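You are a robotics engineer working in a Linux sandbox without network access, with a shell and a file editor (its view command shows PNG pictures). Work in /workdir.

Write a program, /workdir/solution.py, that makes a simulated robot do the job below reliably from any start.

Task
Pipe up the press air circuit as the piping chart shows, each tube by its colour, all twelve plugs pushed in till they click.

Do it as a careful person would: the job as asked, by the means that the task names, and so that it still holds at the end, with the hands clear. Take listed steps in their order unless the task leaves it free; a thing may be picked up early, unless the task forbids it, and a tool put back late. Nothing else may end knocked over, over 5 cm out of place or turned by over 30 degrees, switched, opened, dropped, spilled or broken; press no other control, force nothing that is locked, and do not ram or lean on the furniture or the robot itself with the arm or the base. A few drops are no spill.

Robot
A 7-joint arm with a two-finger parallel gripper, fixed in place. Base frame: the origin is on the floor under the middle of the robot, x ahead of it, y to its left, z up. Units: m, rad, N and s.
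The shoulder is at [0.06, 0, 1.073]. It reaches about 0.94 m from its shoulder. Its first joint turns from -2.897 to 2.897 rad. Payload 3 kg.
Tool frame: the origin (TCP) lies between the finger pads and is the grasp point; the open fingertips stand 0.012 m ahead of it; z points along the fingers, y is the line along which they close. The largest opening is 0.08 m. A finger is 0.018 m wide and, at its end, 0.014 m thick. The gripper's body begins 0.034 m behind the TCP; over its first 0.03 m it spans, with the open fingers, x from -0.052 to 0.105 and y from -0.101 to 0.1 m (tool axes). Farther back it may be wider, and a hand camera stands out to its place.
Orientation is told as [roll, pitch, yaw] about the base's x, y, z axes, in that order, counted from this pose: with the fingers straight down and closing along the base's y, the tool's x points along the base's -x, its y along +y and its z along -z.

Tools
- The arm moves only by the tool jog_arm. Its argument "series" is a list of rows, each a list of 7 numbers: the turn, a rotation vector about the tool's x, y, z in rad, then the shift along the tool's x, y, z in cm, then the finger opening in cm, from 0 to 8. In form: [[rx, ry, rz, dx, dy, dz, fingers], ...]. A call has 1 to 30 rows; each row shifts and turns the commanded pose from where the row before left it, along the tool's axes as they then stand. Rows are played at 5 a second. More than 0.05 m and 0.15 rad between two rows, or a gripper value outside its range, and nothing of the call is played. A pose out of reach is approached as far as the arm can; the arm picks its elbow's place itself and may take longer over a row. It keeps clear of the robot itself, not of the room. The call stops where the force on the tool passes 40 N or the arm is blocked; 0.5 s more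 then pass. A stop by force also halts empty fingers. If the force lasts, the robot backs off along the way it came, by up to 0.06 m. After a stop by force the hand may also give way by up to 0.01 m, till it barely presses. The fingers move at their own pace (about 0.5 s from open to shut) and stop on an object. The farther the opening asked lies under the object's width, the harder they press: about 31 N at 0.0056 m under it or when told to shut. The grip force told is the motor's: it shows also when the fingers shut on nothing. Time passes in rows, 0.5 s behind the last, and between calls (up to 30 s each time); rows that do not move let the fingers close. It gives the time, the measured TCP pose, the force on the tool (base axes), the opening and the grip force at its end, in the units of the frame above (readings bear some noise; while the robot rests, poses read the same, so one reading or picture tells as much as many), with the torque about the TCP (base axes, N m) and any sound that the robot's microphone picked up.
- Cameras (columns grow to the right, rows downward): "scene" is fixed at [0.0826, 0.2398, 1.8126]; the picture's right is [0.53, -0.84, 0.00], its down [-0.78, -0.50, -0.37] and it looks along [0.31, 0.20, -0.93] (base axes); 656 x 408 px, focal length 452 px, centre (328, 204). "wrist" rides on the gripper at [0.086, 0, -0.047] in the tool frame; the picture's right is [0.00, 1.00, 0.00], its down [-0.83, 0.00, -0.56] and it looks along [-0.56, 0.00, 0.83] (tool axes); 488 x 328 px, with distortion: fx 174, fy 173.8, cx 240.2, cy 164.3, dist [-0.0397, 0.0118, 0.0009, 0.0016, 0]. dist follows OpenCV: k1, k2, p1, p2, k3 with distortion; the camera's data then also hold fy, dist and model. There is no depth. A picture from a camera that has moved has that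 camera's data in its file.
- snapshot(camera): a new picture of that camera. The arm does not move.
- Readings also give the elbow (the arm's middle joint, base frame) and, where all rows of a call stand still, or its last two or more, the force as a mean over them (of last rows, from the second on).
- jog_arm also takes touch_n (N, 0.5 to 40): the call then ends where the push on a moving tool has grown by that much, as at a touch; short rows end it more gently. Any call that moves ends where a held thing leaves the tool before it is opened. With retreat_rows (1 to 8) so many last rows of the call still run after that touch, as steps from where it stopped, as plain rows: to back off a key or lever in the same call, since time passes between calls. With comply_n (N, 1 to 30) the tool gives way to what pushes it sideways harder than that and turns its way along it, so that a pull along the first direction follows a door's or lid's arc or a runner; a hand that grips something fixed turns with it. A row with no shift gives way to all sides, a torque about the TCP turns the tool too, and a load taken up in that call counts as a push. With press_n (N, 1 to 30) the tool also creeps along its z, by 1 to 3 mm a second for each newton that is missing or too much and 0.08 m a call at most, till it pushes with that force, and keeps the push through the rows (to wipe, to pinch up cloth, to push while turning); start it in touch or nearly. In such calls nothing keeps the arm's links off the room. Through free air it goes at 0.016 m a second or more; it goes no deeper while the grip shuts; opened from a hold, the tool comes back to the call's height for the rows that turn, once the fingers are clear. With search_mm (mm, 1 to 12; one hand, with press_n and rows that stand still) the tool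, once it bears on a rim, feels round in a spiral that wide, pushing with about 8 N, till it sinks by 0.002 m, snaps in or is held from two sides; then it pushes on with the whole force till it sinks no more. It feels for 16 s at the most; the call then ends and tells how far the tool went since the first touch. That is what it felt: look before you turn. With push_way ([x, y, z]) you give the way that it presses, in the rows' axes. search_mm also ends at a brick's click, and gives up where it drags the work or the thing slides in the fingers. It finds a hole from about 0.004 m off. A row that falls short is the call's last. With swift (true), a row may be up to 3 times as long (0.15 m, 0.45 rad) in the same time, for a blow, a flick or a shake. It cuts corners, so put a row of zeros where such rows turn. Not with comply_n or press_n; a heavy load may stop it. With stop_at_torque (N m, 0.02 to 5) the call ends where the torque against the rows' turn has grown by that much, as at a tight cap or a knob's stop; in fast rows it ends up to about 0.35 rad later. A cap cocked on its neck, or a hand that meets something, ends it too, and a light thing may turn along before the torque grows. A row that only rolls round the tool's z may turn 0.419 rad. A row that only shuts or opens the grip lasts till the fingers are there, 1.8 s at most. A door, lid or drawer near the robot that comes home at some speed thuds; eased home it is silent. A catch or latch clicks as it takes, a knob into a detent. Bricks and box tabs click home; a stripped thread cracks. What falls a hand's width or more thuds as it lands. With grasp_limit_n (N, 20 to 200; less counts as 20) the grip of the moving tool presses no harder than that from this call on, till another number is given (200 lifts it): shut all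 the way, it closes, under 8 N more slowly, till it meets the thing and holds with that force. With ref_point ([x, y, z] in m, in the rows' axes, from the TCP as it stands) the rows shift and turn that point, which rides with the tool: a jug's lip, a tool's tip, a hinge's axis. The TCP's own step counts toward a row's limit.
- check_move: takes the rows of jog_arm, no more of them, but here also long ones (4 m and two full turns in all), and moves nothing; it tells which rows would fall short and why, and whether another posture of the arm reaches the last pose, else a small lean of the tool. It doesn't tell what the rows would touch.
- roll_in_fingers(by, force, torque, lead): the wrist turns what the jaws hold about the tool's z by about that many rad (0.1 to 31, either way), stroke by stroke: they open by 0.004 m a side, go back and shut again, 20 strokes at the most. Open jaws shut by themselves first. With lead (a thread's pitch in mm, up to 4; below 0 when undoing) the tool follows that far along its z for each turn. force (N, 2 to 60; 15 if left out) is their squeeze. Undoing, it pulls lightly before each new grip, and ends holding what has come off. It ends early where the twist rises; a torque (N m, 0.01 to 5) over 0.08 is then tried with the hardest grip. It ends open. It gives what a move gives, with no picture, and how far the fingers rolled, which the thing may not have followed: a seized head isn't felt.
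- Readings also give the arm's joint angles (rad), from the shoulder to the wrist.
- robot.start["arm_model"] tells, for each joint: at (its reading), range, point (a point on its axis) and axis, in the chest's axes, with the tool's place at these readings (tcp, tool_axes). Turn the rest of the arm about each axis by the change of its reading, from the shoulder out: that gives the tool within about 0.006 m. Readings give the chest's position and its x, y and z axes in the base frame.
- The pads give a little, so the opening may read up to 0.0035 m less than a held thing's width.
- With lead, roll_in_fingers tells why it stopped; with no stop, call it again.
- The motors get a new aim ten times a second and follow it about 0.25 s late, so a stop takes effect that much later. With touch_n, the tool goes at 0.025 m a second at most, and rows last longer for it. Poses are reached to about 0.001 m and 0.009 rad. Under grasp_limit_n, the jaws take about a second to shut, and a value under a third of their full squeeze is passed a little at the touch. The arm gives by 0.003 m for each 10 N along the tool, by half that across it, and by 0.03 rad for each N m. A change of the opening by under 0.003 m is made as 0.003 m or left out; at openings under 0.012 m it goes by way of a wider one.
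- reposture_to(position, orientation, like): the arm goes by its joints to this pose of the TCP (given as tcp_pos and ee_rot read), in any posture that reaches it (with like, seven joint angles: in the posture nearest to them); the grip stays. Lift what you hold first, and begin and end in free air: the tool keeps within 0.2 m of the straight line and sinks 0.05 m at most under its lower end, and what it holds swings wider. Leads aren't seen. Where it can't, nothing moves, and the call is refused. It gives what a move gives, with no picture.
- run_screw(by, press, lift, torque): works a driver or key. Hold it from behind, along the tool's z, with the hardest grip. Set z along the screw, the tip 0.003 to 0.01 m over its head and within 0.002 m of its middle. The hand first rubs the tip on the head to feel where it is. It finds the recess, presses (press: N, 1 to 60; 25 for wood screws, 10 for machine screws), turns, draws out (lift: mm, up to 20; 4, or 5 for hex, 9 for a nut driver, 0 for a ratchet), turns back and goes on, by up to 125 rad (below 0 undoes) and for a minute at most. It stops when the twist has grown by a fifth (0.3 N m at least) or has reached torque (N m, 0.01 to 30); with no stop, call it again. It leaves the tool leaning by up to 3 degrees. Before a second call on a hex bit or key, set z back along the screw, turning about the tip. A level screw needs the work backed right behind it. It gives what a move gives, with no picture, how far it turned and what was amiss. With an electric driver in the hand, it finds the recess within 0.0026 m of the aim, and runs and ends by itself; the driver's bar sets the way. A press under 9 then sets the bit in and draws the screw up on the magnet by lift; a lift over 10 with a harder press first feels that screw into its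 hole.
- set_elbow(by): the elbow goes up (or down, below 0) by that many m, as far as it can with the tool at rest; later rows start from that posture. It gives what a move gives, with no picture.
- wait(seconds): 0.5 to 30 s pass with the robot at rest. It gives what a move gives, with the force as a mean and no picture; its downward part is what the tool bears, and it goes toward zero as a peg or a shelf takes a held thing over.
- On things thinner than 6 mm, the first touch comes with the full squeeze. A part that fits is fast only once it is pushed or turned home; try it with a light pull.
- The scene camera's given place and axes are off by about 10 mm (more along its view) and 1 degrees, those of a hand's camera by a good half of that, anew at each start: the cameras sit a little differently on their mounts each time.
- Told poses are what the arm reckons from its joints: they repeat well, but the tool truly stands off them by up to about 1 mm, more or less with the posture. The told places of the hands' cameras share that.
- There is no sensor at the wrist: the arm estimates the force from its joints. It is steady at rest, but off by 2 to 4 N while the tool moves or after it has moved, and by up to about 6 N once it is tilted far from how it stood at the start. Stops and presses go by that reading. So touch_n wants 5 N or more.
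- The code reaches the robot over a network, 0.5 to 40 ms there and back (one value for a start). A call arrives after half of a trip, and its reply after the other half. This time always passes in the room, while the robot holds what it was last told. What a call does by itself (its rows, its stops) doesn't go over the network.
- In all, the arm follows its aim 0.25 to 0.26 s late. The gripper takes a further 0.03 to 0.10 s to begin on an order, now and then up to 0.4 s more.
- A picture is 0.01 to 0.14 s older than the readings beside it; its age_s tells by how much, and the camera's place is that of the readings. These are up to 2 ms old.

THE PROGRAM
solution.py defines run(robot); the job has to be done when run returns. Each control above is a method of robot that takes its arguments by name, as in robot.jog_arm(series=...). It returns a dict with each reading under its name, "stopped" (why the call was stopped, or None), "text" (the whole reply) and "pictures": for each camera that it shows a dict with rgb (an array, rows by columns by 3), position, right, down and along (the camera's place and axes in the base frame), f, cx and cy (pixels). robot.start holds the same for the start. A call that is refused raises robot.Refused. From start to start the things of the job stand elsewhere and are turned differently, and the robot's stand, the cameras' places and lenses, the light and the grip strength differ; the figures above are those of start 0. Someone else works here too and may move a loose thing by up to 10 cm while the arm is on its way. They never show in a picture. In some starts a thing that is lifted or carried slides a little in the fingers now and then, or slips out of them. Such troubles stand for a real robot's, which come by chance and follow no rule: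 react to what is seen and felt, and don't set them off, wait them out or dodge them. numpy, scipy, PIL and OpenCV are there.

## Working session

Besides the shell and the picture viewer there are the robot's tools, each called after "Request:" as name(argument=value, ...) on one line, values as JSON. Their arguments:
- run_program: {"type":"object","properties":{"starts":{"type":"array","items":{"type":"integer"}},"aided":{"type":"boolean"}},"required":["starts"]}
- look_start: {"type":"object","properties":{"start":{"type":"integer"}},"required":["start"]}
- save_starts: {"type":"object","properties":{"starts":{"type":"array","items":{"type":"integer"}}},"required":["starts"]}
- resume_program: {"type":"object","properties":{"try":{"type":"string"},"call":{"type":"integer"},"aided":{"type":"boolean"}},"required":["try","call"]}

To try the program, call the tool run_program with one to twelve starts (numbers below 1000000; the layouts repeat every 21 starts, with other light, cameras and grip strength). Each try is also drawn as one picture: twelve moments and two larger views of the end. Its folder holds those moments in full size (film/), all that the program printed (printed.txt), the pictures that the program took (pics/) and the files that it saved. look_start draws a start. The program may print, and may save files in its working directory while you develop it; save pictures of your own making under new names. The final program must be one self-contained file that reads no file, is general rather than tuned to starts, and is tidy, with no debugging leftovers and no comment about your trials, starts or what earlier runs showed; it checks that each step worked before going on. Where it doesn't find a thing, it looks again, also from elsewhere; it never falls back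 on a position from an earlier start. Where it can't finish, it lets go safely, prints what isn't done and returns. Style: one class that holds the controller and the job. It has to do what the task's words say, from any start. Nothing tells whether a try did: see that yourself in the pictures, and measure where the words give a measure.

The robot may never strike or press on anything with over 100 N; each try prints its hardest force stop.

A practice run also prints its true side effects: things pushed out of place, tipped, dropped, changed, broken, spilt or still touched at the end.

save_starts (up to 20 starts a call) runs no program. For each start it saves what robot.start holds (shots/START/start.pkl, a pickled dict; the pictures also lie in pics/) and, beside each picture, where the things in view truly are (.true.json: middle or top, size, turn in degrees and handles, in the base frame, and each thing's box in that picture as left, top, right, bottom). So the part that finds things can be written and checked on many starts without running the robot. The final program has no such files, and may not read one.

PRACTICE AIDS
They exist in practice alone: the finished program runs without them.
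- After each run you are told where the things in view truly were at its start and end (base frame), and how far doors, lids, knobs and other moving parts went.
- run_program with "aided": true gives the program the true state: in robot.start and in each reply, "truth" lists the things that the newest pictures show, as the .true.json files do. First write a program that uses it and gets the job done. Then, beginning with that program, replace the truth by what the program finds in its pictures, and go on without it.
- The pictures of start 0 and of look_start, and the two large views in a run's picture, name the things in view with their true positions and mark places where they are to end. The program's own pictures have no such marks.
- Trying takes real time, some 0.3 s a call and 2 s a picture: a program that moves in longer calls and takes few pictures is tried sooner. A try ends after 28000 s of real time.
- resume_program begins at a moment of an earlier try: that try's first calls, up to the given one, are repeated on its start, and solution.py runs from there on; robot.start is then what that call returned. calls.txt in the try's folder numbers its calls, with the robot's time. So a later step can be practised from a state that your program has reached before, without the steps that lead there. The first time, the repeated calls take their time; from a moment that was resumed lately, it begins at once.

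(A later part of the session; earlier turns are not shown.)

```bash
        """Map the table from above: where each tube lies or hangs, and its loose plugs."""
        self.opening = 0.08
        stations = (-0.28, 0.0, 0.28) if self.pose()[1] < 0 else (0.28, 0.0, -0.28)
        views = []
        for y in stations:
            station = hand_pose([-0.16, y, 0.22], 0.0, -0.32)
            while not self.reaches(station) and station[0] > -0.25:
                station[0] -= 0.01
            self.travel(station)
            views.append(self.look())
        self.map_tubes(views)

    def map_tubes(self, views):
        def mosaic(z):
            grid = level_grid((-0.38, 0.0), (-0.58, 0.58), z, 0.001)
            borders = np.sort([view.place[1] for view in views])
            borders = [0, *np.searchsorted(grid[0, :, 1], (borders[1:] + borders[:-1]) / 2), grid.shape[1]]
            masks = {}
            for view, left, right in zip(sorted(views, key=lambda v: v.place[1]), borders, borders[1:]):
                for name, mask in tube_masks(view, grid[:, left:right], self.edge).items():
                    masks[name] = np.hstack([masks[name], mask]) if name in masks else mask
            return grid, {name: drop_specks(mask, 15 if name == "brass" else 50) for name, mask in masks.items()}

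        grid, low = mosaic(0.005)
        _, high = mosaic(PORT_Z - 0.002)
        x = grid[..., 0]
        for colour in COLOURS:
            loose_ends = len(self.open_ports(colour))
            lying = low[colour] & (x < (-1.0, -0.12, 0.0)[loose_ends])
            hanging = high[colour] & (x > (-0.25, -0.12, 1.0)[loose_ends])
            self.tubes[colour] = SimpleNamespace(
                lying=grid[lying][:, :2], hanging=grid[hanging][:, :2],
                pieces=ndimage.label(low[colour], np.ones((3, 3)))[1],
                plugs=find_plugs(lying, low["brass"], grid)[:loose_ends])
        self.stems = grid[low["brass"]][:, :2]
        self.debug_maps = (low, high)

    def others(self, colour, kind):
        return np.vstack([getattr(tube, kind) for name, tube in self.tubes.items() if name != colour])

    def room_from(self, colour):
        """A function that gives, for points, how far the other tubes are from each, up to 0.06 m."""
        tree = cKDTree(np.vstack([self.others(colour, "lying"), self.others(colour, "hanging"), [[9.0, 9.0]]]))
        return lambda points: np.minimum(tree.query(np.atleast_2d(points)[:, :2])[0], 0.06)

    def failures_at(self, point):
        return sum(np.linalg.norm(point[:2] - spot[:2]) < 0.015 for spot in self.failed_spots)

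    def grasp_cost(self, colour, point, pose):
        """How awkward it is to put the open fingers down astride a point; None if it can't be done."""
        if not (self.reaches(pose) and clears_blocks(pose)):
            return None
        lying, hanging, heading = self.others(colour, "lying"), self.others(colour, "hanging"), pose[3]
        if (points_in_box(lying, point, heading, (-0.011, 0.011), JAW / 2 + FINGER_THICK) > 8
                or points_in_box(hanging, point, heading, (-0.022, 0.008), JAW / 2 + FINGER_THICK + 0.008) > 8):
            return None
        return (0.7 * (points_in_box(lying, point, heading, (-0.016, 0.016), JAW / 2 + FINGER_THICK + 0.005) > 8)
                + 1.5 * (points_in_box(hanging, point, heading, (-0.12, -0.07), 0.025) > 8)
                + 0.5 * (points_in_box(hanging, point, heading, (-0.05, 0.03), 0.1) > 8)
                + 2.0 * self.failures_at(point))

    def plug_grasp(self, colour, plug):
        """The pose that takes a plug from behind, as low as the table allows."""
        point, tilt = grip_point(plug), min(WORK_TILT + plug.pitch, WORK_TILT + 0.03)
        second = len(self.open_ports(colour)) == 1
        heading = unwrap(plug.heading, -0.6) if second else self.wrist_heading(point, plug.heading)
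        pose = hand_pose(point, heading, tilt)
        depth = max(0.004, (tip_depth(tilt) - point[2]) / np.cos(tilt))
        return shifted(pose, -depth * hand_axes(pose)[:, 2])

    # -- choosing what to do next

    def plug_choices(self):
        """The plugs that can be taken now, the best first."""
        choices = []
        waiting = [colour for colour in COLOURS if len(self.open_ports(colour)) == 2]
        for colour, tube in self.tubes.items():
            for plug in tube.plugs:
                cost = self.grasp_cost(colour, grip_point(plug), self.plug_grasp(colour, plug))
                if cost is None or self.failures_at(grip_point(plug)) >= 2:
                    continue
                if colour in waiting:
                    right, left = self.ports_of(colour)
                    encloses = any(left < self.ports_of(other)[0] < right for other in waiting)
                    cost += 3 + 1.5 * min(tube.pieces - 1, 2) + 1.0 * encloses - 6 * min(p.front[0] for p in tube.plugs)
                    cost += 0.1 * abs(self.plug_grasp(colour, plug)[3] + 1)
                choices.append((cost, colour, plug))
        return [choice[1:] for choice in sorted(choices, key=lambda choice: choice[0])]

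    def hemmed_in(self, colour):
        """Whether a loose tube lies so near the blocks that the hand gets at neither plug."""
        tube = self.tubes[colour]
        if len(self.open_ports(colour)) < 2 or not len(tube.lying) or tube.lying[:, 0].min() < -0.16:
            return False
        grasps = [self.plug_grasp(colour, plug) for plug in tube.plugs]
        return not any(clears_blocks(pose) and self.reaches(pose) for pose in grasps)

    def tube_spots(self, colour):
        """Points along the middle of a lying tube, about 0.01 m apart, each with the tube's heading there."""
        points = self.tubes[colour].lying
        spots = []
        for point in points[::7]:
            near = points[np.linalg.norm(points - point, axis=1) < 0.013]
            middle = near.mean(0)
            if len(near) > 80 and all(np.linalg.norm(middle - spot[:2]) > 0.01 for spot, _ in spots):
                along = np.linalg.eigh(np.cov(near.T))[1][:, 1]
                spots.append((np.r_[middle, 0.0], np.arctan2(along[1], along[0])))
        return spots

    def step(self):
        """Do the most useful next thing; False if there is none."""
        for colour in COLOURS:
            if self.hemmed_in(colour) and self.rake(colour):
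                return True
        choices = self.plug_choices()
        if choices:
            self.connect(*choices[0])
            return True
        left = [colour for colour in COLOURS if self.open_ports(colour)]
        left.sort(key=lambda colour: self.tubes[colour].pieces)
        return any(self.shift(colour) for colour in left) or any(self.rake(colour) for colour in left)

    # -- making room

    def rake(self, colour):
        """Draw one end of a loose tube away from the blocks with the shut fingers."""
        tube, room, options = self.tubes[colour], self.room_from(colour), []
        if len(self.open_ports(colour)) < 2 or not len(tube.lying):
            return False
        ends = tube.lying[[tube.lying[:, 1].argmin(), tube.lying[:, 1].argmax()]]
        everything = np.vstack([tube.lying, self.others(colour, "lying")])
        for spot, _ in self.tube_spots(colour):
            end = ends[np.linalg.norm(ends - spot[:2], axis=1).argmin()]
            inward = np.linalg.norm(end - spot[:2])
            beside = tube.lying[np.abs(tube.lying[:, 1] - spot[1]) < 0.016]
            start = hand_pose([beside[:, 0].max() + 0.011, spot[1], tip_depth(WORK_TILT) + 0.001], 0.0, WORK_TILT)
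            if inward < 0.03 or not clears_blocks(start) or points_in_box(everything, start, 0.0, (-0.007, 0.013), 0.016) > 8:
                continue
            pull = 0.012 + max(0.03, (end[0] + 0.15) * (1 - 3.0 * inward))
            crossed = points_in_box(self.others(colour, "hanging"), start, 0.0, (-pull - 0.02, 0.015), 0.03) > 8
            cost = 15 * abs(inward - 0.07) - 25 * room([-0.15, end[1]])[0] + 4 * crossed + 3 * self.failures_at(spot)
            options.append((cost, spot, start, pull))
        if not options:
            return False
        _, spot, start, pull = min(options, key=lambda option: option[0])
        if self.failures_at(spot) >= 2:
            return False
        print(f"drawing the {colour} tube away from the blocks")
        self.failed_spots.append(spot)
        self.opening = 0.0
        self.travel(at_height(start, 0.035))
        if self.lower(shifted(start, -0.003 * UP))[2] > start[2] + 0.003:
            raise Setback("the fingers did not get down behind the tube")
        low = shifted(self.pose(), 0.0012 * UP)
        self.play([low, low])
        self.play([shifted(low, [-pull, 0, 0])], step=0.005, touch_n=15)
        self.move(shifted(self.pose(), [0.008, 0, 0]), at_height(self.pose(), TRAVEL_Z))
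        return True

    def free_place(self, colour, spot, grasp):
        """The hand's pose that puts a tube, held at a spot, down where its plugs have the most room."""
        tube, room, options = self.tubes[colour], self.room_from(colour), []
        points = np.c_[tube.lying[::15], np.zeros(len(tube.lying[::15]))]
        if len(self.open_ports(colour)) == 1:
            port = np.array([-0.03, PORT_Y[self.ports_of(colour)[0]], 0.0])
            out = spot - port
            for slant in np.radians(np.arange(20, 61, 5)):
                turn = np.pi - slant - unwrap(np.arctan2(out[1], out[0]), 0.0)
                tail = port + TUBE_SPAN * direction(np.pi - slant)
                goal = hand_pose(port + 0.98 * turn_z(turn) @ out + grasp[2] * UP, grasp[3] + 1.3 * turn, grasp[4])
                options.append((-room(tail)[0] + 0.01 * abs(slant - 0.65) + 0.04 * (abs(turn) < 0.1), goal))
        else:
            along = np.linalg.eigh(np.cov(points[:, :2].T))[1][:, 1]
            ends = points[[np.argmin(points[:, :2] @ along), np.argmax(points[:, :2] @ along)]]
            square = unwrap(2 * (np.pi / 2 - np.arctan2(along[1], along[0])), -np.pi) / 2
            for turn in square + np.array([-0.4, -0.2, 0.0, 0.2, 0.4]):
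                shape, tips = ((p - spot) @ turn_z(turn).T for p in (points, ends))
                for place in level_grid((self.edge + 0.04, -0.12), (-0.36, 0.37), 0.0, 0.03).reshape(-1, 3):
                    laid = tips + place
                    if laid[:, 0].min() > self.edge + 0.03 and laid[:, 0].max() < -0.13 and np.abs(laid[:, 1]).max() < 0.48:
                        cost = -room(laid).sum() - room(shape + place).mean() + 0.03 * np.linalg.norm(place - spot)
                        options.append((cost, hand_pose(place + grasp[2] * UP, grasp[3] + turn, grasp[4])))
        options = [option for option in options if self.reaches(option[1]) and clears_blocks(option[1])]
        return min(options, key=lambda option: option[0])[1] if options else None

    def shift(self, colour):
        """Take a tube wherever the fingers fit round it and lay it where its plugs are free."""
        anchored, options = len(self.open_ports(colour)) == 1, []
        for spot, heading in self.tube_spots(colour):
            if anchored:
                awry = abs(np.linalg.norm(spot[:2] - [0.0, PORT_Y[self.ports_of(colour)[0]]]) - 0.26)
            else:
                awry = np.linalg.norm(spot[:2] - self.tubes[colour].lying.mean(0))
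            for way in (heading, heading + np.pi):
                grasp = hand_pose(spot + tip_depth(0.0) * UP, self.wrist_heading(spot, way), 0.0)
                cost = self.grasp_cost(colour, spot, grasp)
                if cost is not None and self.failures_at(spot) < 2:
                    middling = abs(grasp[3] - self.bearing(spot) - WRIST_TURN.mean())
                    options.append((cost + 20 * awry + 0.2 * middling, spot, grasp))
        for _, spot, grasp in sorted(options, key=lambda option: option[0])[:6]:
            goal = self.free_place(colour, spot, grasp)
            if goal is None:
                continue
            print(f"laying the {colour} tube where its plugs are free")
            self.failed_spots.append(spot)
            self.opening = JAW
            self.travel(at_height(grasp, 0.035))
            self.lower(shifted(grasp, -0.002 * UP))
            if self.set_fingers(0.0) < 0.002:
                raise Setback(f"the fingers missed the {colour} tube")
            lift = 0.06 if anchored else 0.13 + np.linalg.norm(spot[:2] - self.tubes[colour].lying.mean(0))
            self.move(at_height(grasp, lift), at_height(goal, lift), at_height(goal, 0.035), step=0.03)
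            self.lower(shifted(goal, 0.002 * UP))
            self.let_go()
            return True
        return False

    # -- one plug

    def measure(self, colour, plug):
        """Look closely at a plug from two sides; returns its pose, and checks the room for the fingers."""
        grasp, point = self.plug_grasp(colour, plug), grip_point(plug)
        grid = level_grid(point[0] + np.array([-0.07, 0.07]), point[1] + np.array([-0.07, 0.07]), PLUG_RADIUS, 0.0004)
        outward = sideways(plug.heading) * (-1 if sideways(plug.heading)[0] > 0 else 1)
        outlines, strangers = [], []
        for aside in (0.06, -0.04):
            station = hand_pose(point + aside * outward + 0.035 * direction(plug.heading), grasp[3], 0.05)
            station[2] = 0.07
            while not clears_blocks(station):
                station[2] += 0.01
            if not self.reaches(station):
                station = at_height(shifted(grasp, aside * outward), station[2] + 0.02)
            self.move(station) if outlines else self.travel(station)
            view = self.look()
            masks = tube_masks(view, grid, self.edge)
            body = ndimage.binary_fill_holes(drop_specks(ndimage.binary_closing(masks[colour], iterations=2), 300))
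            outlines.append((view.place, grid[body & ~ndimage.binary_erosion(body)][:, :2]))
            strangers.append(np.any([drop_specks(masks[name], 150) for name in COLOURS if name != colour], 0))
            if len(outlines) == 1:
                seen = find_plugs(body, masks["brass"], grid)
                seen = [p for p in seen if np.cos(p.heading - plug.heading) > 0.9 and np.linalg.norm(p.front - plug.front) < 0.025]
        fitted = fit_plug(seen[0], outlines) if seen else None
        if fitted is None or fitted.cover < 80:
            raise Setback(f"the {colour} plug is not where it was seen")
        if abs(fitted.pitch) < 0.05 and fitted.front[2] < PLUG_RADIUS + 0.0015:
            fitted.front[2], fitted.pitch = PLUG_RADIUS, 0.0
        in_the_way = grid[strangers[0] & strangers[1]][:, :2]
        if points_in_box(in_the_way, grip_point(fitted), fitted.heading, (-0.009, 0.009), JAW / 2 + FINGER_THICK - 0.002) > 60:
            raise Setback(f"another tube is in the way at the {colour} plug")
        return fitted

    def pick(self, colour, plug):
        """Grip a plug; returns the grasp pose, and the stem's tip and the plug's tilt as the hand holds them."""
        self.opening = JAW
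        plug = self.measure(colour, plug)
        grasp = self.plug_grasp(colour, plug)
        if not clears_blocks(shifted(grasp, [-0.003, 0, 0])):
            raise Setback(f"the {colour} plug lies too near the blocks")
        self.move(at_height(grasp, self.pose()[2]), shifted(grasp, 0.018 * UP))
        on_table = grasp[2] < tip_depth(grasp[4]) + 0.001
        reached = self.lower(shifted(grasp, -0.0025 * on_table * UP))
        if reached[2] > grasp[2] + (0.0025 if on_table else 0.004):
            raise Setback(f"the fingers did not get down round the {colour} plug")
        if not self.holds_plug(self.set_fingers(0.0)):
            raise Setback(f"the fingers missed the {colour} plug")
        held = self.pose()
        tip = hand_axes(held).T @ (plug.front + STEM * plug_axis(plug) - held[:3]) * [1, 0, 1]
        return held, SimpleNamespace(tip=tip, tilt=held[4] - plug.pitch)

    @staticmethod
    def holds_plug(width):
        return 0.0105 < width < 0.0155

    def laying_slant(self, colour, port):
        """The slant, to the left of straight out, at which the far plug comes down clear of other tubes."""
        room = self.room_from(colour)

        def cost(slant):
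            line = np.array([-0.03, PORT_Y[port], 0.0]) + np.linspace(0.4, 1, 7)[:, None] * TUBE_SPAN * direction(np.pi - slant)
            gaps = room(line)
            return -gaps[-1] - 0.5 * gaps[-2] - 0.3 * gaps.mean() + 0.02 * abs(slant - 0.6)

        return min(np.radians(np.arange(26, 51, 4)), key=cost)

    def carry_path(self, colour, port, held, ready):
        """The way from the grasp to the port: a first plug lifts its tube clear and lays it out again."""
        over = at_height(ready, 0.10)
        if len(self.open_ports(colour)) == 1:
            return [at_height(held, 0.06), at_height((held + over) / 2, 0.10), over, ready]
        heading = -1.35 * self.laying_slant(colour, port)
        peeled = at_height(shifted(held, -0.08 * direction(held[3])), HANG_Z)
        peeled[0] = np.clip(peeled[0], self.edge + 0.08, -0.10)
        landed = hand_pose(over[:3], heading, over[4])
        hanging = at_height(shifted(landed, -0.08 * direction(heading)), HANG_Z)
        return [at_height(held, 0.05), peeled, hanging, at_height(hanging, 0.24), landed, at_height(ready, 0.08), ready]

    def connect(self, colour, plug):
        port = self.open_ports(colour)[0]
        self.failed_spots.append(grip_point(plug))
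        held, hold = self.pick(colour, plug)
        square = hand_pose([0.0, PORT_Y[port], PORT_Z], 0.0, max(hold.tilt, WORK_TILT - 0.02))
        square = shifted(square, -hand_axes(square) @ hold.tip)
        path = self.carry_path(colour, port, held, shifted(square, [-0.014, 0, 0]))
        self.move(*path, step=0.035)
        if not self.holds_plug(self.reading["gripper_width"]):
            raise Setback(f"the {colour} plug slipped in the fingers")
        if self.insert(square):
            self.seated.add(port)
            self.failed_spots.pop()
            print(f"{colour} plug clicked into {PORT_NAMES[port]}")
        else:
            print(f"the {colour} plug did not go into {PORT_NAMES[port]}; putting it back")
            self.play([shifted(self.aim, [-0.012, 0, 0])])
            self.move(*path[::-1], at_height(held, 0.035), step=0.035)
            self.lower(shifted(held, 0.003 * UP))
        self.let_go()

    def tap(self, square, spot, face):
        """Come in at a spot, always by the same path, till the plug bears; returns its depth and true spot."""
        def at(x, y=0.0, z=0.0):
            return shifted(square, [x, spot[0] + y, spot[1] + z])

        back = shifted(self.aim, [min(0.0, square[0] + face - 0.005 - self.aim[0]), 0, 0])
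        if self.play([back, at(face - 0.009, 0.003, 0.003), at(face - 0.009, 0.003, 0.003), at(face - 0.005), at(face - 0.003)]):
            raise Setback("the hand met something in front of the port")
        self.aim[0] = self.pose()[0]
        for depth in face + np.arange(0.0032, 0.024, 0.0015):
            stopped = self.play([at(depth)], step=0.0025)
            landed = (self.pose() - square)[:3]
            if stopped or self.clicked or depth - landed[0] > 0.002:
                break
        return landed[0], landed[1:]

    def insert(self, square):
        """Feel for the hole, likeliest place first, and push the plug home; True once it has clicked."""
        cell, play = 0.00025, 0.0009
        spots = level_grid((-0.005, 0.0051), (-0.006, 0.0061), 0.0, cell)[..., :2]
        expected = np.sum(self.hole_offsets + [np.array([0.0, -0.0008])], 0) / (len(self.hole_offsets) + 1)
        belief = (1 + np.sum(((spots - expected) / [0.0007, 0.0012]) ** 2, -1) / 4) ** -3
        self.clicked = False
        self.aim = self.pose()
        wanted = expected + [0.003, 0.002]
        face, landed = self.tap(square, wanted, -0.002)
        drift = landed - wanted
        for _ in range(24):
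            if self.clicked:
                break
            wanted = spots[np.unravel_index(ndimage.gaussian_filter(belief, 0.6 * play / cell).argmax(), belief.shape)]
            depth, landed = self.tap(square, wanted - drift, face)
            if depth > face + 0.0012:
                self.push_home(square, face)
                break
            drift += 0.7 * (landed - wanted)
            face = min(face, depth)
            belief *= 1 - 0.95 / (1 + (np.linalg.norm(spots - landed, axis=-1) / play) ** 6)
        if self.clicked:
            self.hole_offsets.append((self.pose() - square)[1:3])
        return self.clicked

    def push_home(self, square, face):
        for depth in face + STEM + np.array([0.002, 0.004, 0.006, 0.008, 0.0095, 0.011, 0.0125]):
            if self.clicked or self.play([shifted(self.aim, [square[0] + depth - self.aim[0], 0, 0])], step=0.003):
                break
        ease = self.pose()[0] + 0.002 - self.aim[0]
        self.play([shifted(self.aim, [min(ease, 0.0), 0, 0])])

    def let_go(self):
        """Open just enough to pass between neighbouring plugs, and rise."""
        self.set_fingers(JAW)
        self.aim = self.pose()
        self.play([shifted(self.aim, [-0.002, 0, 0.02]), at_height(shifted(self.aim, [-0.006, 0, 0]), max(self.aim[2] + 0.02, TRAVEL_Z))])

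    def recover(self):
        """After a setback: put down whatever is held, low over the table, and rise."""
        self.aim = self.pose()
        if self.opening == 0 and self.reading["gripper_width"] > 0.002 and self.aim[2] > 0.03:
            clear = at_height(self.aim, max(self.aim[2], 0.10))
            place = hand_pose([np.clip(clear[0], self.edge + 0.08, -0.13), clear[1], clear[2]], clear[3], min(clear[4], 0.25))
            self.play([clear, place, at_height(place, 0.06)], step=0.03)
            self.lower(at_height(self.pose(), 0.022))
        self.let_go()

    # -- the job

    def run(self):
        if not self.find_row():
            print("not done: the row of ports was not found")
            return
        idle = 0
        for _ in range(60):
            if len(self.seated) == 12 or idle >= 3:
                break
            try:
                self.survey()
                idle = 0 if self.step() else idle + 1
            except Setback as setback:
                print(f"{setback}; looking again")
                self.recover()
        self.survey()
        for port in sorted(set(range(12)) - self.seated):
            print(f"not done: no {self.piping[port]} plug in {PORT_NAMES[port]}")


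def run(robot):
    PressPiping(robot).run()
E
cat > t.py <<'E'
from main import *
from dev.util import load
import pickle,time
np.set_printoptions(suppress=True,linewidth=200,precision=3)
for s in range(20):
    d=load(s); o=[]
    for c in ['scene','wrist']:
        r=spot_row(place_view(make_view(d['pictures'][c]),BENCH_HEIGHT*UP,0.,np.zeros(6)),SHOULDER-BENCH_HEIGHT*UP)
        o.append('None' if r is None else f'{r[0][:2]} {np.degrees(r[1]):.0f}')
    print(s,*o,end=' | ')
print()
C=pickle.load(open('dev/cal.pkl','rb')); ims=[]
PAL=dict(red=(0,0,255),yellow=(0,255,255),blue=(255,80,0),green=(0,200,0),black=(0,0,0),white=(255,255,255),brass=(0,120,200))
for s in [0,1,4,8,13,18]:
    L=pickle.load(open(f'runs/004_start{s}/log.pkl','rb'))
    fix,o,yaw,_,_=C[s]
    J=PressPiping(SimpleNamespace(start=load(s))); J.origin=o-PORT_Z*UP; J.yaw=yaw; J.mount=fix
    W=[place_view(make_view(d['pictures']['wrist']),J.origin,yaw,fix) for d in L[11:14]]
    t0=time.time(); J.map_tubes(W); low=J.debug_maps[0]
    im=np.full(low['red'].shape+(3,),128,np.uint8)
    for k,m in low.items(): im[m]=PAL[k]
    for c,t in J.tubes.items():
        for p in t.plugs:
            f=lambda q:(int((q[1]+0.58)*1000),int((q[0]+0.38)*1000))
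            cv2.arrowedLine(im,f(p.front),f(p.front+0.03*direction(p.heading)),(255,0,255),1)
    print(s,round(time.time()-t0,1),{c:(t.pieces,[round(float(p.score),2) for p in t.plugs]) for c,t in J.tubes.items()},[c for c in COLOURS if J.hemmed_in(c)],[c for c,p in J.plug_choices()])
    ims.append(im[::-1,::-1][:,90:-90])
cv2.imwrite('v/a.png',np.vstack([np.hstack(ims[i:i+2]) for i in (0,2,4)]))
E
python3 t.py
```

```text
0 [0.541 0.551] 45 [0.528 0.499] 54 | 1 [0.7  0.11] 0 [0.67 0.13] 0 | 2 [0.506 0.521] 45 [0.448 0.499] 54 | 3 [0.461 0.576] 45 [0.481 0.551] 45 | 4 [0.561 0.576] 45 [0.479 0.528] 57 | 5 [0.551 0.376] 45 [0.546 0.411] 45 | 6 [0.426 0.516] 45 [0.441 0.521] 45 | 7 None [0.471 0.406] 45 | 8 [0.441 0.591] 45 [0.384 0.573] 57 | 9 [0.561 0.496] 45 [0.556 0.476] 45 | 10 [0.53  0.517] 42 [0.505 0.537] 42 | 11 [0.516 0.601] 45 [0.551 0.556] 45 | 12 [0.561 0.566] 45 [0.534 0.483] 57 | 13 [0.52  0.417] 42 [0.516 0.426] 45 | 14 [0.571 0.496] 45 [0.577 0.475] 48 | 15 [0.551 0.561] 45 None | 16 [0.486 0.566] 45 [0.454 0.528] 57 | 17 [0.451 0.531] 45 [0.439 0.483] 57 | 18 [0.481 0.596] 45 None | 19 [0.576 0.531] 45 [0.555 0.537] 42 | 
0 0.8 {'red': (1, [1.27, 1.26]), 'yellow': (1, [1.34, 1.27]), 'blue': (2, [1.26, 1.26]), 'green': (1, [1.27, 1.27]), 'black': (2, [1.27, 1.26]), 'white': (3, [1.27, 1.27])} [] ['yellow', 'black', 'black', 'white']
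1 0.7 {'red': (1, [1.27, 1.27]), 'yellow': (1, [1.38, 1.37]), 'blue': (1, [1.26, 1.25]), 'green': (1, [1.37, 1.24]), 'black': (2, [1.26, 1.2]), 'white': (1, [1.27, 1.26])} [] ['white', 'red', 'blue', 'black', 'yellow', 'green', 'green', 'black']
4 0.8 {'red': (1, [1.34, 1.25]), 'yellow': (1, [1.42, 1.34]), 'blue': (1, [1.36, 1.26]), 'green': (1, [1.38, 1.36]), 'black': (2, [1.28, 1.26]), 'white': (1, [1.27, 1.25])} ['red'] ['blue', 'blue', 'black', 'green', 'yellow', 'green']
8 0.8 {'red': (1, [1.25, 1.25]), 'yellow': (2, [1.36, 1.22]), 'blue': (3, [1.26, 1.22]), 'green': (1, [1.27, 1.12]), 'black': (2, [1.27, 1.23]), 'white': (4, [1.27, 1.25])} ['white'] ['green', 'green', 'black', 'yellow']
13 0.8 {'red': (1, [1.37, 1.33]), 'yellow': (1, [1.41, 1.26]), 'blue': (2, [1.32, 1.28]), 'green': (1, [1.32, 1.23]), 'black': (1, [1.26, 1.12]), 'white': (2, [1.35, 1.33])} ['black', 'white'] ['red', 'green', 'yellow', 'green', 'blue']
18 0.7 {'red': (1, [1.26, 1.24]), 'yellow': (3, []), 'blue': (2, [1.26, 1.25]), 'green': (1, [1.26, 1.23]), 'black': (1, [1.34, 1.12]), 'white': (3, [1.36, 1.26])} ['red'] ['black', 'green', 'blue', 'blue', 'green', 'white']
```

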